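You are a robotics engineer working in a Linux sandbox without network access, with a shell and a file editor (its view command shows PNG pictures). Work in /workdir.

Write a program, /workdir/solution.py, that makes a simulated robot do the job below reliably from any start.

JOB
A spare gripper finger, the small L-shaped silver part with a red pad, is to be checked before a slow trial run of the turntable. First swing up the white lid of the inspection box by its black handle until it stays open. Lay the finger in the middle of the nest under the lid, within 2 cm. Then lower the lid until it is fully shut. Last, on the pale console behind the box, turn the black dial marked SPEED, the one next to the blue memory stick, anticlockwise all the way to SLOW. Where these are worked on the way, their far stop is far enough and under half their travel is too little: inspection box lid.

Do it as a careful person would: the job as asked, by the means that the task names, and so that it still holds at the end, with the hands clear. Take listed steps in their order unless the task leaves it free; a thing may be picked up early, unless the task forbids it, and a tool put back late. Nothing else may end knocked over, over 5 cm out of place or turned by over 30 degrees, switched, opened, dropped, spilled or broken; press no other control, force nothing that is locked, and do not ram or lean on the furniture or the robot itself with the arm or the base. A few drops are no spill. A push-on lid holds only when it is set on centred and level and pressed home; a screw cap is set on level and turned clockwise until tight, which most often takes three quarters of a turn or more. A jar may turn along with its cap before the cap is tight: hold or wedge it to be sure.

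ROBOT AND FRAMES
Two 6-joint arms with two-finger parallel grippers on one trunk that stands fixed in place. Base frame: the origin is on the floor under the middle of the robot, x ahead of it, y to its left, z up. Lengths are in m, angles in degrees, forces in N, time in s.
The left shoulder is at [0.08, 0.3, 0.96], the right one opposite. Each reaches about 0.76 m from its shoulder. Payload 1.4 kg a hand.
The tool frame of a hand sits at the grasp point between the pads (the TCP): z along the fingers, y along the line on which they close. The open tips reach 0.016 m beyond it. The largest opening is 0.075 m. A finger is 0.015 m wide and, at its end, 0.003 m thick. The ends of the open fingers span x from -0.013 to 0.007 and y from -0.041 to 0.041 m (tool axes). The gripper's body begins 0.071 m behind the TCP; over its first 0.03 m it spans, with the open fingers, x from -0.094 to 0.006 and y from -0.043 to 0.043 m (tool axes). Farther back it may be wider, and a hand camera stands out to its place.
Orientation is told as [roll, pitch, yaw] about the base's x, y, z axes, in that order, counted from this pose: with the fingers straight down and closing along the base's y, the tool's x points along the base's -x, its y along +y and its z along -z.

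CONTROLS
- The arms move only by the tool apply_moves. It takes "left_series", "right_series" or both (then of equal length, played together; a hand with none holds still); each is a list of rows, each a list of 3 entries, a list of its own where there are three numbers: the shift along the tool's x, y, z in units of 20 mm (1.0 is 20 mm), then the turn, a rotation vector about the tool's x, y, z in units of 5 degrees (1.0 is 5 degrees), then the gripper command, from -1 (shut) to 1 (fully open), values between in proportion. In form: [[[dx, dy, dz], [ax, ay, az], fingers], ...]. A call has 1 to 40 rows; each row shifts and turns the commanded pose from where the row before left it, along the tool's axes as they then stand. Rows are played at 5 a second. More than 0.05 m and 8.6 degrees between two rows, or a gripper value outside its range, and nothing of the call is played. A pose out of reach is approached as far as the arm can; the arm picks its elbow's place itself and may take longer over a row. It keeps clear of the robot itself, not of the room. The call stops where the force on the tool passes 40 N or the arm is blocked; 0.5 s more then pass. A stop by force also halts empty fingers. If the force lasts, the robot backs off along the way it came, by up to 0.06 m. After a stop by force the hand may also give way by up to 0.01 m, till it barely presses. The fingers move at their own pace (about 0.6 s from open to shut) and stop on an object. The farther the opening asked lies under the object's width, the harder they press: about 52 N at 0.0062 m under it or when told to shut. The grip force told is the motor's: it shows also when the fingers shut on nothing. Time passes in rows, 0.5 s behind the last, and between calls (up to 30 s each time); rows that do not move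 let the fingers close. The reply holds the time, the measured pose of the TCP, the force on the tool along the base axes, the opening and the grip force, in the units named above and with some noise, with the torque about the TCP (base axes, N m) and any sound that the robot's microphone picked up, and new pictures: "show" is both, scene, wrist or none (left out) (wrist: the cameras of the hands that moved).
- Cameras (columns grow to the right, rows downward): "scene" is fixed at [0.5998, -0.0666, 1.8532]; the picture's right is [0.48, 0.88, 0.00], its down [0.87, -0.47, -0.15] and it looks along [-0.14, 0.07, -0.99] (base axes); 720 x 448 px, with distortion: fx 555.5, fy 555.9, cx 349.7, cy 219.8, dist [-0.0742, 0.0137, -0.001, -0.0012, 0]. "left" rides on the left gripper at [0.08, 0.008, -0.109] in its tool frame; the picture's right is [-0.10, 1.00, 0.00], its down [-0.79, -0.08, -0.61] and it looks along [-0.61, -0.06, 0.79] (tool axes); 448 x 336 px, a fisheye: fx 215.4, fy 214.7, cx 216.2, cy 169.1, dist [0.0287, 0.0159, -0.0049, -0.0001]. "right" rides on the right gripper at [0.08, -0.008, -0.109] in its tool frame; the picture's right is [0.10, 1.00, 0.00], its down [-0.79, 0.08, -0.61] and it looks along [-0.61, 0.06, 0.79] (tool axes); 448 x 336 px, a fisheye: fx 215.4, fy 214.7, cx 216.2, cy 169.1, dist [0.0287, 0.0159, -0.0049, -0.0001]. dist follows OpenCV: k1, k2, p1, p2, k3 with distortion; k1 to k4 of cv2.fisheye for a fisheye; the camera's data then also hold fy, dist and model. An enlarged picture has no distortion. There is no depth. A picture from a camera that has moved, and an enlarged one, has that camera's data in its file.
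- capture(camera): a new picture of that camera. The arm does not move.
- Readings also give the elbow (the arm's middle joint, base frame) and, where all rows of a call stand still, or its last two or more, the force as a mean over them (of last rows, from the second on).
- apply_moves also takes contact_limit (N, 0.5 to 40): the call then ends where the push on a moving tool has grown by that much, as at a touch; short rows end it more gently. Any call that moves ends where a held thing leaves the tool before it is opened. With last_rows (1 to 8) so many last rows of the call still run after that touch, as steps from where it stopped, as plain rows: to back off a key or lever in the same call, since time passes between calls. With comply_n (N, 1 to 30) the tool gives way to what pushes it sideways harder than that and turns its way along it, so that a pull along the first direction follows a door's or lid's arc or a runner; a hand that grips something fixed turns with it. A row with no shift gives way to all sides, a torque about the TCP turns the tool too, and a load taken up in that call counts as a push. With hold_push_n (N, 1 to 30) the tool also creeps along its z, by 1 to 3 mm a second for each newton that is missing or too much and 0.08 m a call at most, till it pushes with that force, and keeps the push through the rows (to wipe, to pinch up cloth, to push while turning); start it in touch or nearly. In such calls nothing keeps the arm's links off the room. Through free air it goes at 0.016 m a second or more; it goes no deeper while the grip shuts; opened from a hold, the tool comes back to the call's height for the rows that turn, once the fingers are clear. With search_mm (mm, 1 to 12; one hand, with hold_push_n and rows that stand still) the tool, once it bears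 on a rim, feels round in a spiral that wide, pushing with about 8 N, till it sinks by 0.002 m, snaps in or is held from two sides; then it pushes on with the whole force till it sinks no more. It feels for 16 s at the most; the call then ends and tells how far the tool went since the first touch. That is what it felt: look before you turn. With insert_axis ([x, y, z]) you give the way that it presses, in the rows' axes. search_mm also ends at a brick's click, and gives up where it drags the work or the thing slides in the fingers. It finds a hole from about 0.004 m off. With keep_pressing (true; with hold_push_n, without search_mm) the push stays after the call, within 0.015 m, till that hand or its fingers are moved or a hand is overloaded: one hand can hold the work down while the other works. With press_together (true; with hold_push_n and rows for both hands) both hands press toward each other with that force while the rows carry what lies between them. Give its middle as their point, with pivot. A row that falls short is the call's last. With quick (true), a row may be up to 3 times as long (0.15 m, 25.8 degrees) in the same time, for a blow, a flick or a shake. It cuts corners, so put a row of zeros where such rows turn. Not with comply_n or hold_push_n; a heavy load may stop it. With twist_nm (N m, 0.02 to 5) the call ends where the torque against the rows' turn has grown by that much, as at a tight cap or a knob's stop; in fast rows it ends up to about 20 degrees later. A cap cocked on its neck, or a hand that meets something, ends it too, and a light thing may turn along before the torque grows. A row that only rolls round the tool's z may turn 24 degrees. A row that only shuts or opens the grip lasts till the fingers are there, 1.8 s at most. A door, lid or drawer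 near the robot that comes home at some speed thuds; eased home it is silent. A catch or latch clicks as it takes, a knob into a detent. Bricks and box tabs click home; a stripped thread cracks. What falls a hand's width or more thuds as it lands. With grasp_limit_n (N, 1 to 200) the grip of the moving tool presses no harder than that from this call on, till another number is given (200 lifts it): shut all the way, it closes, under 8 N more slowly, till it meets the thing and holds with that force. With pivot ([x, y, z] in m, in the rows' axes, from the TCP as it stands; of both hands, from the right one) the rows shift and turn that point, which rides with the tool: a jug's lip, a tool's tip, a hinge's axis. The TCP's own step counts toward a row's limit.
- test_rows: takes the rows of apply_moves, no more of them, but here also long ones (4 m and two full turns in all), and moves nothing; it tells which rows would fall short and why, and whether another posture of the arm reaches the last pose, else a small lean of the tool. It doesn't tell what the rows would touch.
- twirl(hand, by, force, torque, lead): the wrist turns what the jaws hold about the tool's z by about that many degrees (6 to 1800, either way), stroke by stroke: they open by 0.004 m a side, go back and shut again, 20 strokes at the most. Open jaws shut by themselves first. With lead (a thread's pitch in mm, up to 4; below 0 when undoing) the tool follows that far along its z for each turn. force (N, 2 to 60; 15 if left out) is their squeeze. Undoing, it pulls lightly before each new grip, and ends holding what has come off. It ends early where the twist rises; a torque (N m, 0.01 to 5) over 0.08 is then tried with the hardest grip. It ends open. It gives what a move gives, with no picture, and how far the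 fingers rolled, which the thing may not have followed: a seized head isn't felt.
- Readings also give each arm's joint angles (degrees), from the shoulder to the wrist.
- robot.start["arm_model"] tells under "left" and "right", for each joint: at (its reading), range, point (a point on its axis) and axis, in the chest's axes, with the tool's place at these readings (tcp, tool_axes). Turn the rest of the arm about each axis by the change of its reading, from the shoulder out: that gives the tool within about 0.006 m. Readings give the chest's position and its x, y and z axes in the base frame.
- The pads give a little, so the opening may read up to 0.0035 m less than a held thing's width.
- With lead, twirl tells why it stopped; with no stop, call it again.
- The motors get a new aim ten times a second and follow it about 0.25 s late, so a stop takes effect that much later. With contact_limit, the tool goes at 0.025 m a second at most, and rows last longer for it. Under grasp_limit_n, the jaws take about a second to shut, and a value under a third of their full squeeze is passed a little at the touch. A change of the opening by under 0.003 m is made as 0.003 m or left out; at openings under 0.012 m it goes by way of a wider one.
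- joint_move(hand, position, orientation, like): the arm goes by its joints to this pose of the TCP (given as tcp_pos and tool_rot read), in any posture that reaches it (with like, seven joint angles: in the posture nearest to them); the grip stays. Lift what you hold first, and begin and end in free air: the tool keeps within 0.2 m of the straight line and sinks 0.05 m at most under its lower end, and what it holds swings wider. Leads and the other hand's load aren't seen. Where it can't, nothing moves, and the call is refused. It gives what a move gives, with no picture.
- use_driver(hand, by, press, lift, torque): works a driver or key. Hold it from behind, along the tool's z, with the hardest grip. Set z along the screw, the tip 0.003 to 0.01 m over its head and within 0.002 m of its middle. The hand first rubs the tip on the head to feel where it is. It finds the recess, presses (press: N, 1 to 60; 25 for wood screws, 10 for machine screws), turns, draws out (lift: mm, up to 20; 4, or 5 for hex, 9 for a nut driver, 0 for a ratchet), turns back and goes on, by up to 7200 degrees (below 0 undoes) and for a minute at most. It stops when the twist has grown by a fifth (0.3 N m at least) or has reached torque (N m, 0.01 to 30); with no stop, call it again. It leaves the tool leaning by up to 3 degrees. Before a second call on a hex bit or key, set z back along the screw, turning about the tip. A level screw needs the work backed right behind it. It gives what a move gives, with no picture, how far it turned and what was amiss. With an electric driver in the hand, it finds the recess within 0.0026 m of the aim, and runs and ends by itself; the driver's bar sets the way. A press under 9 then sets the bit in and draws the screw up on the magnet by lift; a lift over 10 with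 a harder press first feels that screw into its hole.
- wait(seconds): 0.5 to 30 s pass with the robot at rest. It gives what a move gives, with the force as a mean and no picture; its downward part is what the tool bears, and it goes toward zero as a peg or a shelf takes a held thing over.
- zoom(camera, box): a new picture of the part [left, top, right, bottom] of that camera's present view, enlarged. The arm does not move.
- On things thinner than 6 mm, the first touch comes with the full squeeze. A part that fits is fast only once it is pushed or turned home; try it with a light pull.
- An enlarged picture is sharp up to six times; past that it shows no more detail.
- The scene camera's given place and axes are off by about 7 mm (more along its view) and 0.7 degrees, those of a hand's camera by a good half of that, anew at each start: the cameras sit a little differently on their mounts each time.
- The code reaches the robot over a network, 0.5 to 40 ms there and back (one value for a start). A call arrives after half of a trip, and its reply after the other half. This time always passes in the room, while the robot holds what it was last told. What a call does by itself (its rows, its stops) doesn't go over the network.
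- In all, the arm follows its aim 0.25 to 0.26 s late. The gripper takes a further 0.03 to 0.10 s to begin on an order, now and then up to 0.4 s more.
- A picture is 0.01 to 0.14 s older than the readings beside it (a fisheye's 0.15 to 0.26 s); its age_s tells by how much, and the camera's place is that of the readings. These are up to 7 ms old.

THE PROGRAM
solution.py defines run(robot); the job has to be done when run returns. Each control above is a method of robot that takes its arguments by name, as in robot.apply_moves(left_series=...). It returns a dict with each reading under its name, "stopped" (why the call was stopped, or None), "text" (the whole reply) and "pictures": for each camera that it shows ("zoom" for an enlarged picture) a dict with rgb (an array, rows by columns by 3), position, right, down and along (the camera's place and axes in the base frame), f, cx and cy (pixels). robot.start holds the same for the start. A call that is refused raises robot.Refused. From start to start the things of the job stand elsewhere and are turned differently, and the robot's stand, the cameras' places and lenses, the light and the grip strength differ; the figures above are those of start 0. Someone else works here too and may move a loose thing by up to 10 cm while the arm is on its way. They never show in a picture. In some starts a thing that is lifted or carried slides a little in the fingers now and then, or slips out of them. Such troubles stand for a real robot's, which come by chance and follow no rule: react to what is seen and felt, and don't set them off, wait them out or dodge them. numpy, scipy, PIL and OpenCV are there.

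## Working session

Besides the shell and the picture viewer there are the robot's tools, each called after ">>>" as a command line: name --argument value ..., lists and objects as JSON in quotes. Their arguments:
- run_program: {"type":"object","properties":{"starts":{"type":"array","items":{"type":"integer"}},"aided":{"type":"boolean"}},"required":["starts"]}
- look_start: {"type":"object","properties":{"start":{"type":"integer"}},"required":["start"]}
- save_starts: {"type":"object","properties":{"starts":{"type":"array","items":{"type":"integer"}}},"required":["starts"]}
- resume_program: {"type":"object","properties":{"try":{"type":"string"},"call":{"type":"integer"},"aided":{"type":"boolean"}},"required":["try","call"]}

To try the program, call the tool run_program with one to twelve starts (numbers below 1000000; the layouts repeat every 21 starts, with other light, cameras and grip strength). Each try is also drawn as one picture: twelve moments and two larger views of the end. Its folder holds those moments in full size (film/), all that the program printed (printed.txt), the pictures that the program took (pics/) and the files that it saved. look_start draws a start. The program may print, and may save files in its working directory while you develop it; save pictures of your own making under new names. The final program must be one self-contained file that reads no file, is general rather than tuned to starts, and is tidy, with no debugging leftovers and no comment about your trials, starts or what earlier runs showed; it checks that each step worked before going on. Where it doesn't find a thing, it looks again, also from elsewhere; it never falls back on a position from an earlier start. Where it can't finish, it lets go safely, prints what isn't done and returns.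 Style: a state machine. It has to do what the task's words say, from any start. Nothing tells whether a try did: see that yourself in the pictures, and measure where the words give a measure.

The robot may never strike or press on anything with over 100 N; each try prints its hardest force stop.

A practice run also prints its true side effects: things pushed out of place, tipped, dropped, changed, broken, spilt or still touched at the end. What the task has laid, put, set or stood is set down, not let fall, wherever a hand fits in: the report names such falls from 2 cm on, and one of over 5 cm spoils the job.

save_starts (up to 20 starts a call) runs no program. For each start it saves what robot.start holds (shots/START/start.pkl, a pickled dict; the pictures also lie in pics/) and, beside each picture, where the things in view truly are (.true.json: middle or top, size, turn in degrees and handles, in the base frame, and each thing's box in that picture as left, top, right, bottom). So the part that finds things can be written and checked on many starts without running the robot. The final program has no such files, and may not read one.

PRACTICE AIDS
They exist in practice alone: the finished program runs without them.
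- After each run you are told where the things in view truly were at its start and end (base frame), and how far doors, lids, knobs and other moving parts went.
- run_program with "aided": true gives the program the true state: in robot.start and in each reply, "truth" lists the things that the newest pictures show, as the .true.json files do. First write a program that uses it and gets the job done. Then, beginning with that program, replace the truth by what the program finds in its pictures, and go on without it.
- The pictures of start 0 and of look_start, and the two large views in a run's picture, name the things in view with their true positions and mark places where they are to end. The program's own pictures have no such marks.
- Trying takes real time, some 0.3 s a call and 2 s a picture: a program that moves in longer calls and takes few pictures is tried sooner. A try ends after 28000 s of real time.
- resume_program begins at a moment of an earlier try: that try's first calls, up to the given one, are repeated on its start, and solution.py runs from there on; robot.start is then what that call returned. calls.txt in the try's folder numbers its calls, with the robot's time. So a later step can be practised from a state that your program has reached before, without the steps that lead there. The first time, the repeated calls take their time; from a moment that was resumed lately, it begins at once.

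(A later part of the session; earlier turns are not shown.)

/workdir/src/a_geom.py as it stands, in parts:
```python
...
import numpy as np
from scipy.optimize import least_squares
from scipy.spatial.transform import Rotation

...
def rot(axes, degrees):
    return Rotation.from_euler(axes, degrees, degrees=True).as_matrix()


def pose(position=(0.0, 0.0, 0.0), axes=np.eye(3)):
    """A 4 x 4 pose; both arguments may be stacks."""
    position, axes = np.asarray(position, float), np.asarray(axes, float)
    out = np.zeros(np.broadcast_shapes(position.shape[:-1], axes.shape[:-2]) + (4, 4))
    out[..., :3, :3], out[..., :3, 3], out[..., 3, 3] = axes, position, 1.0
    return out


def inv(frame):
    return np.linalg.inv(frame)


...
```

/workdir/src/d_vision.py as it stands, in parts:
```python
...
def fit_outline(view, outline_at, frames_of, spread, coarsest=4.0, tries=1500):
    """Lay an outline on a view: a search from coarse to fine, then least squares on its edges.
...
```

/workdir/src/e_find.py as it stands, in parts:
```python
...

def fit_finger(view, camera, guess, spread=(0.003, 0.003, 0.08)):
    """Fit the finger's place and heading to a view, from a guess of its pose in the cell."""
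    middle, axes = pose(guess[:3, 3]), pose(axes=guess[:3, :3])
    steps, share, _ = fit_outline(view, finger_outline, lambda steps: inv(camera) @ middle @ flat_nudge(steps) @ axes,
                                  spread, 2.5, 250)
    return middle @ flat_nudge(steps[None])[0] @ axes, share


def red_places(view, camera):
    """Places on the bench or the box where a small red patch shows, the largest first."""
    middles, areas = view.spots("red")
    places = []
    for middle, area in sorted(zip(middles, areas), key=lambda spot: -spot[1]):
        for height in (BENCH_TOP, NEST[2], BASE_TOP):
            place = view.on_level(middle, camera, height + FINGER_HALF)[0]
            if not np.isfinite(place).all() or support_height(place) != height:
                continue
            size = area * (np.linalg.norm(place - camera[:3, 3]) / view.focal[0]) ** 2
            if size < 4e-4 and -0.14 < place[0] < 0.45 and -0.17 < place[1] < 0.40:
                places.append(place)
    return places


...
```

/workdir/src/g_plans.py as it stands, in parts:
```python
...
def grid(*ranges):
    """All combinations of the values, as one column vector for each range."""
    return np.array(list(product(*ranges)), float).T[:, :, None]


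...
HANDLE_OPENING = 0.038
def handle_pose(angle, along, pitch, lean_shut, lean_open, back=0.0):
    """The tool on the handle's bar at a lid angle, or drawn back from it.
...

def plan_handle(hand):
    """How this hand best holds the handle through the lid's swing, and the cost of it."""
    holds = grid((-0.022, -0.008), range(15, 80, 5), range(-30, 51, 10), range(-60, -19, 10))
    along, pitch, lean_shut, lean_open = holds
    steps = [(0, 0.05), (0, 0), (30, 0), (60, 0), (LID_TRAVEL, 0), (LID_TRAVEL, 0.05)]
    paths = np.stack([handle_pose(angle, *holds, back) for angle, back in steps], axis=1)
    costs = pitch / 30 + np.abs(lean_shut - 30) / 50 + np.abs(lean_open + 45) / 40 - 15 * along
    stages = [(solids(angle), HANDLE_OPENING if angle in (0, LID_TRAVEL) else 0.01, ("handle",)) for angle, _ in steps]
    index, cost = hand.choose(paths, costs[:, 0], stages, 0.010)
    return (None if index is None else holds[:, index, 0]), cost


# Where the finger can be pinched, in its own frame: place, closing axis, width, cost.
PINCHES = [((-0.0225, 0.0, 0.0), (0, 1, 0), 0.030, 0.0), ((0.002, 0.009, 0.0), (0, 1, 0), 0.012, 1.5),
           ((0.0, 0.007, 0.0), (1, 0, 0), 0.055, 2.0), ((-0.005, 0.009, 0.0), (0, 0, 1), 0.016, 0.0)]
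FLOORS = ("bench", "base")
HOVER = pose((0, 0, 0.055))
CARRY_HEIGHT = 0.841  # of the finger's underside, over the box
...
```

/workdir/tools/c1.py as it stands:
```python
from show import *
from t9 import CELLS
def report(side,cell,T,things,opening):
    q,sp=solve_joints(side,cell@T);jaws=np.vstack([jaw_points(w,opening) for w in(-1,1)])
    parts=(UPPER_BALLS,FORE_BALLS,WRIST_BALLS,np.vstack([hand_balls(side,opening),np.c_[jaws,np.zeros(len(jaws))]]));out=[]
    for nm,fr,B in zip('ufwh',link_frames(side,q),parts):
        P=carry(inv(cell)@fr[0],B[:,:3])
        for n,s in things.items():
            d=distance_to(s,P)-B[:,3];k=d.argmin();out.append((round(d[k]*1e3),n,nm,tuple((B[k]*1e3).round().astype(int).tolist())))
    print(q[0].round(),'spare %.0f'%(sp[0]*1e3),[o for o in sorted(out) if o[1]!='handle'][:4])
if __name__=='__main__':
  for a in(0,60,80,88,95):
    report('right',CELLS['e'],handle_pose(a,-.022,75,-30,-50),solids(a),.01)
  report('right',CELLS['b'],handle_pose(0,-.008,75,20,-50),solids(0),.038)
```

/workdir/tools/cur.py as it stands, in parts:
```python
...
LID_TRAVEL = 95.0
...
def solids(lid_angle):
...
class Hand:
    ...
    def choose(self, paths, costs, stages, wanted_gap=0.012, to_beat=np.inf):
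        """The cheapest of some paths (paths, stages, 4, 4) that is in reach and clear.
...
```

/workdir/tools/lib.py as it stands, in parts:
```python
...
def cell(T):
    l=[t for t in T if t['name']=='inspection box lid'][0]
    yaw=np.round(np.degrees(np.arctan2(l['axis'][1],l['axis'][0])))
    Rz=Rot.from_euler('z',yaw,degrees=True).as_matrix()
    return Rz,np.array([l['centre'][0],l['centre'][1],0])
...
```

```bash
cd /workdir && cat src/h_job.py; cat tools/c2.py; cat tools/debug.py 2>/dev/null || cat src/debug.py
```

```text
# ---------------------------------------------------------------- the job


class State(Enum):
    SURVEY = "find the inspection box and the console"
    OPEN_LID = "swing the lid open"
    FIND_FINGER = "find the spare finger"
    TAKE_FINGER = "pick up the finger"
    LAY_FINGER = "lay the finger in the nest"
    SHUT_LID = "shut the lid"
    TURN_DIAL = "turn the SPEED dial to SLOW"
    CLEAR = "take the hands clear"
    DONE = "done"


FINGER_SHARE = 0.33
SEARCH_PLACES = np.array([(x, y, BENCH_TOP) for x in np.arange(-0.12, 0.30, 0.02) for y in np.arange(-0.04, 0.38, 0.02)])


class Job:
    """Each state has a method of its name, which checks its own work and returns the next state."""

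    def __init__(self, robot):
        self.robot = robot
        self.hands = [Hand(robot, side) for side in SIGN]
        self.scene, self.scene_camera = View(robot.start["pictures"]["scene"]), None
        self.lid, self.finger = 0.0, None
        self.carrier, self.transfer, self.below = None, None, 0.0

    def things(self):
        things = solids(self.lid)
        if self.finger is not None:
            things["finger"] = block(-0.028, 0.028, -0.015, 0.015, -FINGER_HALF, FINGER_HALF, self.finger)
        return things

    def outline(self, eye):
        return whole_outline(eye, self.lid)

    def park(self, but=None):
        for hand in self.hands:
            if hand is not but:
                hand.park(self.things())

    def best_hand(self, planner):
        """The hand that does a step best. The other one is taken out of its way."""
        hand = min(self.hands, key=lambda hand: planner(hand)[1])
        self.park(but=hand)
        return hand

    def plan(self, hand, planner):
        plan, _ = planner(hand)
        note('  plan', hand.side, _, plan if isinstance(plan, np.ndarray) else plan and (plan.width, plan.opening, desc(plan.take), desc(plan.lay)))  # DEBUG
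        if plan is None:
            raise Trouble("it is out of reach")
        return plan

    def sight(self, hand, target, distance):
        """Bring the hand's camera over the target and measure the hand there. Returns the view."""
        hand.grip = MAX_OPENING
        hand.travel(look_pose(hand, target, self.things(), distance), self.things())
        return hand.look(self.outline)

    def survey(self):
        guess = guess_cell(self.scene)
        cell, camera, share = (None, None, 0.0) if guess is None else fit_scene(self.scene, guess, self.lid)
        note('  scene share %.2f' % share)  # DEBUG
        if share < 0.25:
            raise Trouble("the box and the console are not in view")
        self.scene_camera = camera
        for hand in self.hands:
            hand.cell = cell
        return State.OPEN_LID

    def measure_lid(self, hand, view):
        angle = fit_lid(view, hand.camera(view), self.lid)
        if angle is None:
            raise Trouble("the lid is not in view")
        self.lid = angle

    def swing_lid(self, goal):
        hand = self.best_hand(plan_handle)
        self.measure_lid(hand, self.sight(hand, carry(lid_frame(self.lid), [0.0, 0.0, 0.865]), 0.24))
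        hold = self.plan(hand, plan_handle)
        hand.grip = HANDLE_OPENING
        hand.travel(handle_pose(self.lid, *hold, 0.05), self.things())
        hand.look(self.outline)
        hand.approach(handle_pose(self.lid, *hold))
        hand.set_grip(0.0, 18)
        log(hand, 'handle')  # DEBUG
        if not 0.006 < hand.opening < 0.018:
            raise Trouble("the jaws missed the handle")
        way = np.sign(goal - LID_TRAVEL / 2)
        angles = goal - way * np.r_[np.arange(92, 19, -4), np.arange(17, 6, -2), np.arange(6, -3.6, -0.5)]
        hand.follow(handle_pose(angles[way * (angles - self.lid) > 0, None], *hold), free=False)
        log(hand, 'swung')  # DEBUG
        self.lid = goal
        hand.relax()
        hand.set_grip(HANDLE_OPENING)
        hand.slide_to(handle_pose(goal, *hold, 0.055))
        self.measure_lid(hand, hand.look(self.outline))

    def open_lid(self):
        self.swing_lid(LID_TRAVEL)
        if self.lid < LID_TRAVEL - 8:
            raise Trouble(f"the lid stays at {self.lid:.0f} degrees")
        return State.FIND_FINGER

    def shut_lid(self):
        self.swing_lid(0.0)
        if self.lid > 1.5:
            raise Trouble(f"the lid stays {self.lid:.0f} degrees open")
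        return State.TURN_DIAL

    def search(self, view, camera, zoom, near):
        """Go through enlarged parts of a view, from a likely place outward, for the finger's pose."""
        places = SEARCH_PLACES[np.argsort(np.linalg.norm(SEARCH_PLACES - near, axis=1))]
        places = places[view.sees(view.pixels(carry(inv(camera), places)))]
        while len(places):
            tile = zoom(places[0], 0.21)
            finger, share = search_finger(tile, camera, red_places(tile, camera)[:4])
            keep('tile', tile, camera, finger, share)  # DEBUG
            note('   tile', places[0].round(2), 'share %.2f' % share, None if finger is None else desc_finger(finger))  # DEBUG
            if share > FINGER_SHARE:
                return finger
            places = places[1:][~tile.sees(tile.pixels(carry(inv(camera), places[1:])), 50)]
        return None

    def search_with_hand(self, hand, view, near):
        return self.search(view, hand.camera(view), lambda place, size: hand.zoom(view, place, size), near)

    def find_finger(self):
        near = np.array([0.06, 0.2, BENCH_TOP]) if self.finger is None else self.finger[:3, 3]
        self.park()
        self.finger = self.search(self.scene, self.scene_camera, lambda place, size: zoom_on(
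            self.robot, "scene", self.scene, self.scene_camera, place, size), near)
        for target in (near, (0.0, 0.06, BENCH_TOP), (-0.04, 0.26, BENCH_TOP), (0.16, 0.24, BENCH_TOP)):
            if self.finger is None:
                self.finger = self.search_with_hand(self.hands[0], self.sight(self.hands[0], np.array(target), 0.22), target)
        if self.finger is None:
            raise Trouble("it is nowhere in view")
        return State.SHUT_LID if np.linalg.norm(self.finger[:2, 3] - NEST[:2]) < 0.013 else State.TAKE_FINGER

    def finger_still_there(self, hand, view):
        """Look closely where the finger was seen, and bring its pose up to date."""
        tile = hand.zoom(view, self.finger[:3, 3], 0.11)
        finger, share = fit_finger(tile, hand.camera(view), self.finger)
        keep('close', tile, hand.camera(view), finger, share)  # DEBUG
        note('   close share %.2f' % share, desc_finger(finger))  # DEBUG
        if share > FINGER_SHARE:
            self.finger = finger
        return share > FINGER_SHARE

    def take_finger(self):
        def planner(hand):
            return plan_transfer(hand, self.finger)

        hand = self.best_hand(planner)
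        view = self.sight(hand, (2 * self.finger[:3, 3] + NEST) / 3, 0.22)
        if not self.finger_still_there(hand, view):
            raise Trouble("the finger is no longer where it was")
        transfer = self.plan(hand, planner)
        hand.grip = transfer.opening
        hand.travel(HOVER @ transfer.take, self.things())
        before = self.finger
        view = hand.look(lambda eye: np.vstack([self.outline(eye), moved(before, finger_outline(carry(inv(before), eye)))]))
        if not self.finger_still_there(hand, view):
            raise Trouble("the finger is no longer where it was")
        transfer.take = self.finger @ inv(before) @ transfer.take
        hand.approach(transfer.take)
        log(hand, 'at finger')  # DEBUG
        keep('bottom', hand.view(), hand.tool, hand.where(), self.finger)  # DEBUG
        hand.set_grip(0.0, 30)
        log(hand, 'gripped')  # DEBUG
        if abs(hand.opening - transfer.width) > 0.005:
            raise Trouble("the jaws missed the finger")
        self.carrier, self.transfer = hand, transfer
        self.below = hand.where()[2, 3] - support_height(self.finger[:3, 3])
        return State.LAY_FINGER

    def lay_finger(self):
        hand, transfer = self.carrier, self.transfer
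        lay = transfer.lay @ inv(transfer.take) @ hand.where()
        path = carry_path(hand.where(), lay, self.below)
        hand.slide_to(path[0])
        log(hand, 'lifted')  # DEBUG
        hand.follow(path[1:])
        log(hand, 'carried')  # DEBUG
        self.finger = transfer.lay @ inv(transfer.take) @ self.finger
        if abs(hand.opening - transfer.width) > 0.007:
            raise Trouble("the finger slipped out of the jaws")
        hand.look(self.outline)
        hand.settle(path[-1])
        hand.slide_to(pose((0, 0, -0.003)) @ lay, 0.004, free=False)
        log(hand, 'down')  # DEBUG
        hand.set_grip(min(hand.opening + 0.012, MAX_OPENING))
        self.carrier = None
        hand.slide_to(HOVER @ hand.where())
        return State.FIND_FINGER

    def measure_dial(self, hand, view):
        tile = hand.zoom(view, DIAL, 0.08)
        keep('dial', tile, hand.camera(view))  # DEBUG
        setting = fit_dial(tile, hand.camera(view))
        if setting is None:
            raise Trouble("the dial is not in view")
        return setting

    def turn_dial(self):
        hand = self.best_hand(lambda hand: plan_dial(hand, 50))
        setting = self.measure_dial(hand, self.sight(hand, DIAL, 0.2))
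        start, *hold = self.plan(hand, lambda hand: plan_dial(hand, max(setting, 0)))
        hand.grip = DIAL_OPENING
        hand.travel(dial_pose(start, *hold, DIAL_HOVER), self.things())
        hand.look(self.outline)
        hand.approach(dial_pose(start, *hold))
        log(hand, 'at dial')  # DEBUG
        hand.set_grip(0.0, 15)
        log(hand, 'gripped')  # DEBUG
        if not 0.004 < hand.opening < 0.02:
            raise Trouble("the jaws missed the dial")
        hand.follow(dial_pose(np.linspace(start, -6, 20)[1:, None], *hold), free=False)
        log(hand, 'turned')  # DEBUG
        hand.relax()
        hand.set_grip(DIAL_OPENING)
        hand.slide_to(dial_pose(0, *hold, DIAL_HOVER))
        setting = self.measure_dial(hand, self.sight(hand, DIAL, 0.2))
        if setting > 3:
            raise Trouble(f"the dial stays {setting:.0f} degrees short of SLOW")
        return State.CLEAR

    def clear(self):
        self.park()
        return State.DONE

    def let_go(self):
        """Set down what is carried, open the jaws and draw the hands back."""
        for hand in self.hands:
            if hand.cell is None or np.abs(hand.joints - PARKED).max() < 3:
                continue
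            if hand is self.carrier and hand.opening > 0.006:
                down = hand.where()
                down[2, 3] = support_height(down[:3, 3]) + self.below
                hand.slide_to(down, 0.004, free=False)
            if hand.grip == 0:
                hand.set_grip(min(hand.opening + 0.018, MAX_OPENING))
            self.carrier = None
            here = hand.where()
            hand.slide_to(pose(0.03 * unit([0, 0, 1] - here[:3, 2])) @ here)


RETRY = {State.TAKE_FINGER: State.FIND_FINGER, State.LAY_FINGER: State.FIND_FINGER}
ATTEMPTS = 5


def run(robot):
    job, state, failures = Job(robot), State.SURVEY, Counter()
    while state is not State.DONE:
        note(state.name, job.hands[0].reply['clock'], job.hands[1].reply['clock'])  # DEBUG
        try:
            state = getattr(job, state.name.lower())()
        except (Trouble, robot.Refused) as trouble:
            print(f"Could not {state.value}: {trouble}")
            failures[state] += 1
            job.let_go()
            if failures[state] == ATTEMPTS:
                job.park()
                break
            state = RETRY.get(state, state)
    dump()  # DEBUG
from c1 import *
import time
class FakeRobot:
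    start=pickle.load(open('/workdir/shots/4/start.pkl','rb'))
def hand_for(side,cell):
    h=Hand(FakeRobot(),side);h.cell=cell;return h
def plan(hand):
    holds = grid((-0.02,-0.01,0.0,0.01), range(15, 86, 5), range(-30, 41, 10), range(-95, -24, 10))
    along, pitch, lean_shut, lean_open = holds
    steps = [(0, 0.05), (0, 0), (30, 0), (60, 0), (LID_TRAVEL, 0), (LID_TRAVEL, 0.05)]
    paths = np.stack([handle_pose(angle, *holds, back) for angle, back in steps], axis=1)
    over=(0.04+along)/np.tan(np.radians(pitch))-0.010
    askew=np.maximum(np.abs(lean_shut),np.abs(lean_open+95))
    costs = (pitch/70)**2+(askew/60)**2+np.clip(1-over/0.012,0,1.5)*(askew/15)**2+(along/0.03)**2
    stages = [(solids(angle), HANDLE_OPENING if angle in (0, LID_TRAVEL) else 0.01, ("handle",)) for angle, _ in steps]
    index, cost = hand.choose(paths, costs[:, 0], stages, 0.014)
    return (None if index is None else holds[:, index, 0]), cost
if __name__=='__main__':
  for n,cell in CELLS.items():
    for side in SIGN:
        t=time.time();hold,cost=plan(hand_for(side,cell));print(n,side,hold,round(cost,2),round(time.time()-t,1))
        if cost<4:
            for a in(0,95): report(side,cell,handle_pose(a,*hold),solids(a),.038)

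import pickle, copy
KEPT=[];LINES=[]
def note(*a): LINES.append(' '.join(str(x) for x in a))
def keep(*a):
    b=[]
    for x in a:
        if isinstance(x,View):
            x=dict(x.__dict__,_slopes={},half=1)
        b.append(x)
    KEPT.append(b)
def unkeep(d):
    v=View.__new__(View);v.__dict__.update(d);v._slopes={};v.centre=v.centre-0.5*("half" not in d);return v
def dump():
    pickle.dump(KEPT,open('kept.pkl','wb'));open('log.txt','w').write('\n'.join(LINES)+'\n')
def desc(T):
    R=T[:3,:3];return 'hd %.0f pitch %.0f'%(np.degrees(np.arctan2(-R[0,1],R[1,1])),np.degrees(np.arcsin(-R[2,0])))
def desc_finger(F): return '%s yaw %.0f up %.0f'%((F[:3,3]*1000).round(1),np.degrees(np.arctan2(F[1,0],F[0,0])),F[2,2])
def log(h,tag):
    W=h.where();r=h.reply
    note('  ',tag,'t',r.get('clock'),'at',(W[:3,3]*1000).round(1),desc(W),'aim-tool',((h.aim-h.tool)[:3,3]*1000).round(0),'F',r[h.side+'_ft_force'],'T',r[h.side+'_wrist_torque'],'open',h.opening,'gf',r[h.side+'_grasp_force'],[l for l in r['text'].split('\n') if 'sound' in l or 'heard' in l])
_run=run
def run(robot):
    try: _run(robot)
    except Exception:
        import traceback;note(traceback.format_exc());raise
    finally: dump()
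```

View /workdir/start0/pics/000_scene.png

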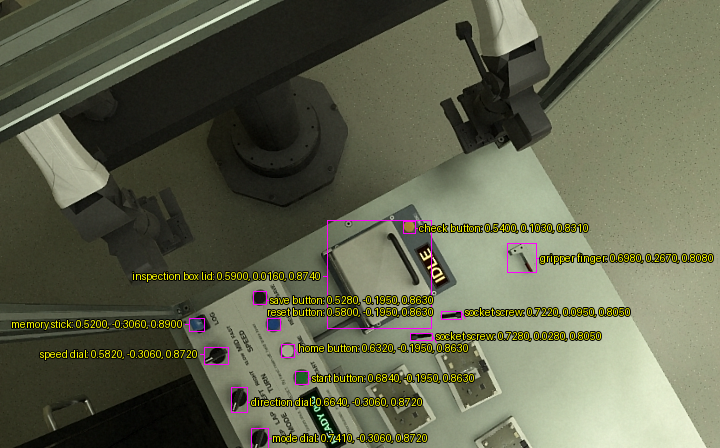

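```bash
cd /workdir && ls runs; ls runs/* | head -30; cat tools/show.py tools/c1.py tools/t9.py tools/t16.py tools/t17.py tools/t12.py tools/f1.py; cat shots/4/pics/*scene*.true.json | head -c 3000
```

```text
002_start1
004_start14
004_start4
005_start4
006_start4
007_start14
007_start16
007_start18
008_start4
008_start8
009_start4
009_start8
010_start4
011_start16
011_start4
011_start8
012_start4
013_start105
013_start107
013_start112
013_start115
013_start119
013_start122
014_start4
runs/002_start1:
pics

runs/004_start14:
film
film.png
pics
printed.txt
solution.py

runs/004_start4:
film
film.png
pics
printed.txt
solution.py

runs/005_start4:
calls.txt
film
film.png
pics
printed.txt
solution.py
zooms.pkl

runs/006_start4:
calls.txt
film
film.png
import sys;sys.path.insert(0,'/workdir/tools')
from cur import *
from t7 import overlay
from PIL import Image
def load(run): return pickle.load(open(f'/workdir/runs/{run}/kept.pkl','rb'))
def look_cam(k):
    _,side,v,tool,err,cell,steps,share,op=k[:9]
    v=unkeep(v);F=inv(v.pose)@tool@inv(tool@err@nudge(steps[:6]))@cell@flat_nudge(steps[None,6:])[0]
    return v,F
def sheet(ims,cols,path='/workdir/view/a.png'):
    h=max(i.shape[0] for i in ims);w=max(i.shape[1] for i in ims)
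    ims=[np.pad(i,((0,h-i.shape[0]),(0,w-i.shape[1]),(0,0))) for i in ims]
    while len(ims)%cols: ims.append(0*ims[0])
    Image.fromarray(np.vstack([np.hstack(ims[k:k+cols]) for k in range(0,len(ims),cols)])).save(path)
def label(im,t):
    im=np.ascontiguousarray(im);cv2.putText(im,t,(5,18),0,0.55,(255,255,0),1);return im
from show import *
from t9 import CELLS
def report(side,cell,T,things,opening):
    q,sp=solve_joints(side,cell@T);jaws=np.vstack([jaw_points(w,opening) for w in(-1,1)])
    parts=(UPPER_BALLS,FORE_BALLS,WRIST_BALLS,np.vstack([hand_balls(side,opening),np.c_[jaws,np.zeros(len(jaws))]]));out=[]
    for nm,fr,B in zip('ufwh',link_frames(side,q),parts):
        P=carry(inv(cell)@fr[0],B[:,:3])
        for n,s in things.items():
            d=distance_to(s,P)-B[:,3];k=d.argmin();out.append((round(d[k]*1e3),n,nm,tuple((B[k]*1e3).round().astype(int).tolist())))
    print(q[0].round(),'spare %.0f'%(sp[0]*1e3),[o for o in sorted(out) if o[1]!='handle'][:4])
if __name__=='__main__':
  for a in(0,60,80,88,95):
    report('right',CELLS['e'],handle_pose(a,-.022,75,-30,-50),solids(a),.01)
  report('right',CELLS['b'],handle_pose(0,-.008,75,20,-50),solids(0),.038)
import sys;sys.path.insert(0,'/workdir/tools')
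from cur import *
np.set_printoptions(suppress=True,linewidth=200)
CELLS={'a':pose([.59,.016,0]),'b':pose([.59,.066,0]),'c':pose([.59,.116,0]),'d':pose([.64,.066,0]),'e':pose([.64,.116,0]),'f':pose([.37,.535,0],rot('z',45))}
if __name__=='__main__':
  A=np.linspace(0,95,5)
  for n,cell in CELLS.items():
    for side in SIGN:
        P=np.array(list(product((-0.025,-0.01,0.005),range(10,80,5),range(-30,61,10),range(-60,1,10),(-15,0,15))),float)
        slack=np.full(len(P),9.);Q=[]
        for a in A:
            lam=P[:,2]+(P[:,3]-P[:,2])*a/95
            R=rot('x',-lam[:,None])@rot('z',P[:,4:5])@rot('y',-P[:,1:2])@DOWN
            p=carry(lid_frame(a),HANDLE+P[:,:1]*[1,0,0])
            q,s=solve_joints(side,cell@pose(p,R));slack=np.minimum(slack,s);Q.append(q)
        ok=np.where(slack>0.012)[0];gap=np.full(len(ok),9.)
        if not len(ok): print(n,side,'none');continue
        for a,q in zip(A,Q):
            S=solids(a);S={k:S[k] for k in('bench','lid','handle','console','base','stick','right post','left post','buttons')}
            gap=np.minimum(gap,clearance(side,q[ok],0.03,cell,S,('handle',)))
        Pk=P[ok]
        cost=Pk[:,1]/30+np.abs(Pk[:,2]-40)/40+np.abs(Pk[:,3]+40)/40+np.abs(Pk[:,4])/15+np.maximum(0,0.012-gap)*300
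        for i in np.argsort(cost)[:2]: print(n,side,len(ok),Pk[i],'gap %.3f slack %.3f cost %.2f'%(gap[i],slack[ok][i],cost[i]))
import sys;sys.path.insert(0,'/workdir/tools')
from cur import *
from t9 import CELLS
import time,json
class R: start=pickle.load(open('/workdir/shots/0/start.pkl','rb'))
def desc(T):
    R=T[:3,:3];return 'hd %.0f pitch %.0f'%(np.degrees(np.arctan2(-R[0,1],R[1,1])),np.degrees(np.arcsin(-R[2,0])))
if __name__=='__main__':
  for s in range(21):
    T=json.load(open(f'/workdir/shots/{s}/pics/000_scene.true.json'))['things'];C=true_cell(T)
    f=pose(carry(inv(C),[t for t in T if t['name']=='gripper finger'][0]['centre']))
    h=Hand(R,'left');h.cell=C;t=time.time();p=plan_transfer(h,f)
    if p is None: print(s,None);continue
    P=carry_path(p.take,p.lay,p.take[2,3]-0.8);q,sp=h.joints_for(P)
    print(s,f[:2,3].round(3),p.width,round(p.opening,3),'%.2f'%p.cost,desc(p.take),'->',desc(p.lay),(p.lay@inv(p.take)@f)[:2,3].round(3),'path gap %.3f spare %.3f'%(h.gaps(q,solids(95),p.width).min(),sp.min()),'%.1fs'%(time.time()-t))
  for n,c in CELLS.items():
    for side in SIGN:
        h=Hand(R,side);h.cell=c;print(n,side,plan_dial(h,50))
import sys;sys.path.insert(0,'/workdir/tools')
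from cur import *
from t9 import CELLS
from t16 import R
np.set_printoptions(suppress=True,linewidth=220,precision=3)
things = {name: solid for name, solid in solids(0.0).items() if name != "dial"}
for n,c in CELLS.items():
  for side in SIGN:
    h=Hand(R,side);h.cell=c
    p,cost=plan_dial(h,50)
    if p is None: continue
    print(n,side,p,round(cost,2))
    for a,b in ((p[0],0.028),(p[0],0),(-8,0),(0,0.028)):
        q,sp=h.joints_for(dial_pose(a,*p[1:],b))
        G={k:h.gaps(q,{k:v},0.028,('console',))[0] for k,v in things.items()}
        ks=sorted(G,key=G.get)[:3]
        print('    ',a,b,'spare %.3f'%sp[0],q[0].round(0),[(k,round(G[k]*1000)) for k in ks])
import sys;sys.path.insert(0,'/workdir/tools')
from cur import *
import json,time
np.set_printoptions(suppress=True,linewidth=200)
for s in range(int(sys.argv[1]),int(sys.argv[2])):
    d=pickle.load(open(f'/workdir/shots/{s}/start.pkl','rb'));T=json.load(open(f'/workdir/shots/{s}/pics/000_scene.true.json'))['things']
    C=true_cell(T);v=View(d['pictures']['scene']);t=time.time()
    g=guess_cell(v)
    if g is None: print(s,'none');continue
    cell,cam,sh=fit_scene(v,g,0.0);e=step_of(inv(C)@cell)
    ft=carry(inv(C),[t for t in T if t['name']=='gripper finger'][0]['centre'])
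    pl=red_places(v,cam);dd=[np.linalg.norm(p-ft-FINGER_PAD) for p in pl]
    F,fs=search_finger(v,cam,pl[:6])
    print(s,(e[:2]*1000).round(0),np.degrees(e[5]).round(1),'%.2f'%sh,'red',len(pl),np.argmin(dd) if dd else None,'%.0f'%(min(dd+[1])*1000),'fin',None if F is None else ((F[:2,3]-ft[:2])*1000).round(1),'%.2f %.0fs'%(fs,time.time()-t))
from show import *
np.set_printoptions(suppress=True,linewidth=200,precision=1)
ims=[]
for run in ['012_start4']+['013_start%d'%s for s in(105,112,115,119,122)]:
    n=0
    for k in load(run):
        if k[0] in('close','tile') and k[3] is not None:
            v=unkeep(k[1]);f,sh=fit_finger(v,k[2],k[3],(.004,.004,.08));F=inv(k[2])@f
            print(run,k[0],'old %.2f new %.2f'%(k[4],sh),desc_finger(f))
            if n<3:
                c=v.pixels(F[:3,3]);im=overlay(v,finger_outline(inv(F)[:3,3]),F,2);x,y=np.clip(2*c-190,0,np.array(im.shape[1::-1])-380).astype(int)
                ims.append(label(im[y:y+380,x:x+380],'%s %.2f'%(run[9:],sh)));n+=1
sheet(ims,5)
{"time_s": 0.0, "things": [{"name": "inspection box lid", "centre": [0.59, 0.066, 0.874], "handles": [[0.59, 0.105, 0.921]], "moves": "turns", "axis": [1.0, 0.0, 0.0], "pivot": [0.59, -0.001, 0.837], "now": -0.0, "shut_open": [0.0, 95.0], "box": [298, 147, 371, 236]}, {"name": "gripper finger", "centre": [0.592, 0.317, 0.808], "size": [0.03, 0.055, 0.016], "yaw": -90.0, "tilt": 0, "foot_top_z": [0.8, 0.816], "box": [188, 185, 206, 215]}, {"name": "speed dial", "centre": [0.582, -0.256, 0.872], "handles": [[0.582, -0.256, 0.879]], "moves": "turns", "axis": [0.0, 0.0, -1.0], "pivot": [0.582, -0.256, 0.861], "now": 50.0, "shut_open": [0.0, 100.0], "box": [503, 187, 528, 203]}, {"name": "check button", "centre": [0.54, 0.153, 0.831], "handles": [[0.54, 0.153, 0.834]], "moves":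 "slides", "axis": [0.0, 0.0, -1.0], "now": -0.0, "shut_open": [0.0, 0.003], "box": [277, 217, 290, 230]}, {"name": "memory stick", "centre": [0.52, -0.256, 0.89], "size": [0.019, 0.009, 0.056], "yaw": -180.0, "tilt": 0, "foot_top_z": [0.862, 0.918], "box": [515, 215, 528, 233]}, {"name": "save button", "centre": [0.528, -0.145, 0.863], "handles": [[0.528, -0.145, 0.866]], "moves": "slides", "axis": [0.0, 0.0, -1.0], "now": -0.0, "shut_open": [0.0, 0.003], "box": [446, 219, 459, 231]}, {"name": "reset button", "centre": [0.58, -0.145, 0.863], "handles": [[0.58, -0.145, 0.866]], "moves": "slides", "axis": [0.0, 0.0, -1.0], "now": -0.0, "shut_open": [0.0, 0.003], "box": [444, 190, 457, 202]}, {"name": "direction dial", "centre": [0.664, -0.256, 0.872], "handles": [[0.664, -0.256, 0.879]], "moves": "turns", "axis": [0.0, 0.0, -1.0], "pivot": [0.664, -0.256, 0.861], "now": 0.0, "shut_open": [0.0, 90.0], "box": [501, 139, 521, 160]}, {"name": "home button", "centre": [0.632, -0.145, 0.863], "handles": [[0.632, -0.145, 0.866]], "moves": "slides", "axis": [0.0, 0.0, -1.0], "now": -0.0, "shut_open": [0.0, 0.003], "box": [444, 162, 456, 175]}, {"name": "socket screw", "centre": [0.722, 0.145, 0.805], "size": [0.012, 0.013, 0.038], "yaw": 68.0, "tilt": 94, "foot_top_z": [0.798, 0.813], "box": [281, 129, 302, 141]}, {"name": "socket screw", "centre": [0.728, 0.078, 0.805], "size": [0.012, 0.013, 0.038], "yaw": -112.0, "tilt": 94, "foot_top_z": [0.798, 0.813], "box": [317, 128, 337, 139]}, {"name": "start button", "centre": [0.684, -0.145, 0.863], "handles": [[0.684, -0.145, 0.866]], "moves": "slides", "axis": [0.0, 0.0, -1.0], "now": -0.0, "shut_open": [0.0, 0.003], "box": [442, 136, 454, 148]}, {"name": "mode dial", "centre": [0.741, -0.256, 0.872], "handles": [[0.741, -0.256, 0.879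]], "moves": "turns", "axis": [0.0, 0.0, -1.0], "pivot": [0.741, -0.256, 0.861], "now": 0.0, "shut_open": [0.0, 90.0], "box": [498, 100, 517, 121]}]}
```

```bash
cd /workdir && python3 - <<'EOF'
import re
p='src/g_plans.py';s=open(p).read()
a=s.index('def plan_handle(hand):');b=s.index('# Where the finger can be pinched')
s=s[:a]+'''def plan_handle(hand):
    """How this hand best holds the handle through the lid's swing, and the cost of it. Jaws that
    reach over the handle's bend must lean with the lid, or they would jam on it."""
    holds = grid((-0.02, -0.01, 0.0, 0.01), range(15, 86, 5), range(-30, 41, 10), range(-95, -24, 10))
    along, pitch, lean_shut, lean_open = holds
    steps = [(0, 0.05), (0, 0), (30, 0), (60, 0), (LID_TRAVEL, 0), (LID_TRAVEL, 0.05)]
    paths = np.stack([handle_pose(angle, *holds, back) for angle, back in steps], axis=1)
    over_bend = (0.04 + along) / np.tan(np.radians(pitch)) - 0.010
    askew = np.maximum(np.abs(lean_shut), np.abs(lean_open + LID_TRAVEL))
    costs = ((pitch / 70) ** 2 + (askew / 60) ** 2 + (along / 0.03) ** 2
             + np.clip(1 - over_bend / 0.012, 0, 1.5) * (askew / 15) ** 2)
    stages = [(solids(angle), HANDLE_OPENING if angle in (0, LID_TRAVEL) else 0.01, ("handle",)) for angle, _ in steps]
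    index, cost = hand.choose(paths, costs[:, 0], stages, 0.014)
    return (None if index is None else holds[:, index, 0]), cost


'''+s[b:]
open(p,'w').write(s)

p='src/e_find.py';s=open(p).read()
a=s.index('def fit_finger(');b=s.index('def red_places')
s=s[:a]+'''def fit_finger(view, camera, guess):
    """Fit the finger's place and heading to a view, from a guess of its pose in the cell."""
    def poses_of(steps):
        return pose(guess[:3, 3] + steps[:, :3], rot("z", steps[:, 3:]) @ guess[:3, :3])

    steps, share, _ = fit_outline(view, finger_outline, lambda steps: inv(camera) @ poses_of(steps),
                                  [0.003, 0.003, 0.0015, 5.0], 2.5, 250)
    return poses_of(steps[None])[0], share


'''+s[b:]
open(p,'w').write(s)
p='src/a_geom.py';s=open(p).read()
s=s.replace('from scipy.optimize import least_squares\n','')
open(p,'w').write(s)
EOF
grep -n "least_squares" tools/exp_hand.py src/*.py | head; cat tools/exp_hand.py; cat runs/013_start115/log.txt | head -80
```

```text
import pickle
def read_pose(r,side): return pose(r[side+'_tcp_pos'],rot('xyz',r[side+'_tool_rot'])@DOWN)
def tool_at(p,az,tilt,roll): return pose(p,rot('z',az)@rot('y',-tilt)@DOWN@rot('z',roll))
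class XHand:
    def __init__(s,robot,side):
        s.robot=robot;s.side=side;s.r=robot.start;s.cmd=read_pose(s.r,side);s.g=1.0
    def play(s,path,**kw):
        rows=[]
        for T in path:
            st=step_of(inv(s.cmd)@T);s.cmd=T
            rows.append([(st[:3]/0.02).tolist(),(np.degrees(st[3:])/5).tolist(),s.g])
        for i in range(0,len(rows),40):
            s.r=s.robot.apply_moves(**{s.side+'_series':rows[i:i+40]},**kw)
        return s.r
    def go(s,T,step=0.03,turn=7.0,**kw): return s.play(line_between(s.cmd,T,step,turn),**kw)
    def now(s): return read_pose(s.r,s.side)
    def log(s,tag=''):
        N=s.now()
        print(tag,'t',s.r.get('clock'),'err',((N[:3,3]-s.cmd[:3,3])*1000).round(1),np.degrees(step_of(N@inv(s.cmd))[3:]).round(1),'F',s.r[s.side+'_ft_force'],'open',s.r[s.side+'_opening'],s.r['stopped'] or '')
def szoom(robot,X,h):
    v=View(robot.start['pictures']['scene']);cx,cy=v.pixels(carry(inv(v.pose),X))
    w=h*1.6;cx=np.clip(cx,w,720-w);cy=np.clip(cy,h,448-h)
    return robot.zoom(camera='scene',box=[int(cx-w),int(cy-h),int(cx+w),int(cy+h)])['pictures']['zoom']
def true_cell(things):
    l=[t for t in things if t['name']=='inspection box lid'][0]
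    return pose([l['pivot'][0],l['pivot'][1],0],rot('z',np.round(np.degrees(np.arctan2(l['axis'][1],l['axis'][0])))))@pose([0,0.067,0])
SURVEY 0.0 0.0
  scene share 0.44
OPEN_LID 0.0 0.0
   look right [ 0.9 -4.5  6.7] [ 1.7  0.1 -1.7] [-10.2  12.2] share 0.31 mount 0.42
   lid 0.0 share 0.30
  plan right 2.983777381949707 [-8.0e-03  7.5e+01  2.0e+01 -5.0e+01]
   look right [ 2.8  4.  -0.4] [-0.5  0.  -1. ] [ 0.5 -1.3] share 0.27 mount 0.42
OPEN_LID 8.0 33.3
   look right [-0.5 -2.8  0.6] [ 0.5 -0.2  0.8] [0.1 1. ] share 0.34 mount 0.44
   lid 0.0 share 0.32
  plan right 2.9133135990398715 [-8.0e-03  5.5e+01 -1.0e+01 -5.0e+01]
   look right [-0.6  0.7  0.3] [-0.2  0.6 -0.7] [-0.3 -0.3] share 0.35 mount 0.44
   handle t 55.2 at [ -5.8  37.4 919.9] hd 0 pitch 54 aim-tool [ 0.  1. -7.] F [-5.1, -5.8, 0.4] T [0.04, -0.12, -0.09] open 0.0099 gf 21.6 []
   swung t 65.5 at [  -6.4 -160.7  936.8] hd 1 pitch 30 aim-tool [ -3.  -4. -17.] F [-0.5, 0.7, 4.3] T [0.06, 0.33, -0.1] open 0.0099 gf 21.5 []
   look right [ 1.8  2.5 -2. ] [0.  0.2 0.2] [ 1.2 -0.8] share 0.22 mount 0.44
OPEN_LID 8.0 74.9
   look right [-0.4  2.  -1.4] [-0.9  0.4  1.1] [ 0.6 -0.7] share 0.39 mount 0.46
   lid 95.0 share 0.25
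  plan right 2.823527258214146 [-8.e-03  4.e+01 -3.e+01 -4.e+01]
   look right [ 1.1 -1.6  1.5] [ 0.3 -0.9 -0.2] [-0.  0.] share 0.32 mount 0.46
   handle t 103.4 at [  -6.2 -155.7  932.1] hd 0 pitch 29 aim-tool [-1. -3. -6.] F [-0.7, -0.3, 0.3] T [-0.09, 0.03, -0.04] open 0.0099 gf 23.5 []
   swung t 105.7 at [  -6.3 -156.5  931.8] hd 1 pitch 29 aim-tool [ -3.  -8. -13.] F [4.7, 1.9, 3.0] T [-0.08, 0.12, -0.19] open 0.0099 gf 23.0 []
   look right [ 0.8 -0.2  0.8] [ 0.1 -0.1 -0. ] [ 0.1 -0.3] share 0.33 mount 0.46
   lid 94.9 share 0.31
FIND_FINGER 8.0 110.7
   tile [0.06 0.2  0.8 ] share 0.45 [ 57.2 180.  808. ] yaw 0 up 1
TAKE_FINGER 8.0 119.2
   look left [1.5 1.8 5.5] [-0.7  0.1  3.1] [1.8 5.2] share 0.40 mount 0.42
   close share 0.29 [ 59.8 182.2 808. ] yaw 0 up 1
FIND_FINGER 135.1 119.2
   tile [0.06 0.18 0.8 ] share 0.43 [ 57.2 180.  808. ] yaw 0 up 1
TAKE_FINGER 140.0 119.2
   look left [0.7 0.2 3.7] [-1.  -0.2  0.5] [-0.4  0.1] share 0.52 mount 0.44
   close share 0.35 [ 58.3 180.1 808. ] yaw -0 up 1
  plan left 1.2107995929042827 (0.03, 0.052, 'hd -0 pitch 35', 'hd -60 pitch 35')
   look left [ 1.1 -6.6  0.5] [-0.2  2.8 -1.2] [0.3 2.9] share 0.31 mount 0.44
   close share 0.42 [ 59.3 180.1 808. ] yaw 1 up 1
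   at finger t 164.7 at [ 31.7 180.3 819.9] hd 1 pitch 35 aim-tool [-1.  1. -6.] F [-3.0, -1.0, 1.2] T [0.03, 0.01, 0.06] open 0.0519 gf 0.1 []
   gripped t 167.8 at [ 32.7 180.7 818.9] hd 1 pitch 35 aim-tool [-2.  1. -5.] F [1.5, 0.1, -0.1] T [0.02, 0.04, 0.02] open 0.0293 gf 26.0 []
LAY_FINGER 167.8 119.2
   lifted t 169.4 at [ 30.7 182.1 847.8] hd 1 pitch 35 aim-tool [2. 1. 9.] F [0.5, -0.5, -3.2] T [-0.01, -0.08, 0.04] open 0.0293 gf 26.5 []
   carried t 173.1 at [-10.2  18.6 860.4] hd -60 pitch 35 aim-tool [-2. -2. -6.] F [-8.4, 2.6, -1.7] T [0.01, -0.08, 0.03] open 0.0293 gf 25.9 []
   look left [ 2.   7.8 -1.3] [ 2.8  1.1 -1.3] [-2.5 -2.7] share 0.36 mount 0.44
   down t 179.5 at [ -6.9  17.3 846.1] hd -60 pitch 37 aim-tool [ -7.   2. -15.] F [3.5, -0.5, 2.3] T [-0.01, 0.12, 0.05] open 0.0293 gf 26.0 []
FIND_FINGER 182.5 119.2
   tile [0.  0.  0.8] share 0.43 [  6.9  -3.7 832. ] yaw -61 up 1
SHUT_LID 186.9 119.2
   look right [-1.1  1.6 -2.2] [-0.4  0.6 -0. ] [ 0.5 -0.5] share 0.40 mount 0.48
   lid 94.9 share 0.35
  plan right 2.8046038228449093 [-8.e-03  4.e+01 -3.e+01 -4.e+01]
   look right [-0.3 -0.7  0.9] [ 0.4 -0.5 -0.1] [-0.4  0.1] share 0.31 mount 0.48
   handle t 217.4 at [  -7.8 -154.5  932.6] hd 1 pitch 29 aim-tool [ -3.  -3. -10.] F [0.4, 0.1, 1.0] T [0.0, 0.06, -0.04] open 0.0099 gf 16.3 []
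   swung t 227.7 at [ -9.4  47.8 914.3] hd 0 pitch 34 aim-tool [  0.  -1. -10.] F [-2.2, -3.1, 0.2] T [-0.08, 0.1, 0.13] open 0.0093 gf 15.1 ['heard: thud']
   look right [ 1.3 -2.   0.6] [ 0.5  0.4 -0.3] [0.3 0.5] share 0.36 mount 0.48
   lid 0.1 share 0.32
TURN_DIAL 186.9 233.1
   look right [-3.1  4.4 -3.4] [-1.2  0.2  0.2] [ 0.4 -2.7] share 0.35 mount 0.48
   dial 50.3 share 0.39
  plan right 0.8034765585607828 [45.32173807 25.         30.         10.          0.        ]
   look right [-2.8 -3.5  1.2] [0.6 0.1 0.1] [1.4 1.5] share 0.34 mount 0.48
TURN_DIAL 186.9 264.3
   look right [-0.2  2.4 -1.2] [-0.5  0.2 -0.4] [ 0.6 -1. ] share 0.37 mount 0.48
   dial 49.8 share 0.40
  plan right 0.81405663239882 [49.81220389 20.         30.         10.          0.        ]
   look right [-0.1 -1.1  2.3] [ 0.6 -0.4  0.2] [0.3 0.4] share 0.38 mount 0.48
   at dial t 295.1 at [ -10.8 -317.9  888.4] hd -90 pitch 20 aim-tool [-1.  2. -6.] F [-4.1, -1.2, -1.9] T [-0.01, 0.01, 0.01] open 0.0267 gf 0.0 []
   gripped t 297.2 at [  -8.9 -318.   893.1] hd -90 pitch 20 aim-tool [ -3.   2. -10.] F [3.5, 1.2, 2.5] T [-0.01, 0.06, -0.03] open 0.0101 gf 29.6 []
   turned t 301.7 at [ -11.1 -317.4  895.3] hd -37 pitch 31 aim-tool [-1.  0. -0.] F [-1.3, 0.9, -2.6] T [0.05, -0.09, -0.55] open 0.0096 gf 26.9 ['heard: click']
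   look right [ 0.3 -1.  -0.9] [-0.7  0.3  0.1] [0.1 0.3] share 0.38 mount 0.48
   dial -0.9 share 0.37
CLEAR 186.9 311.1
```

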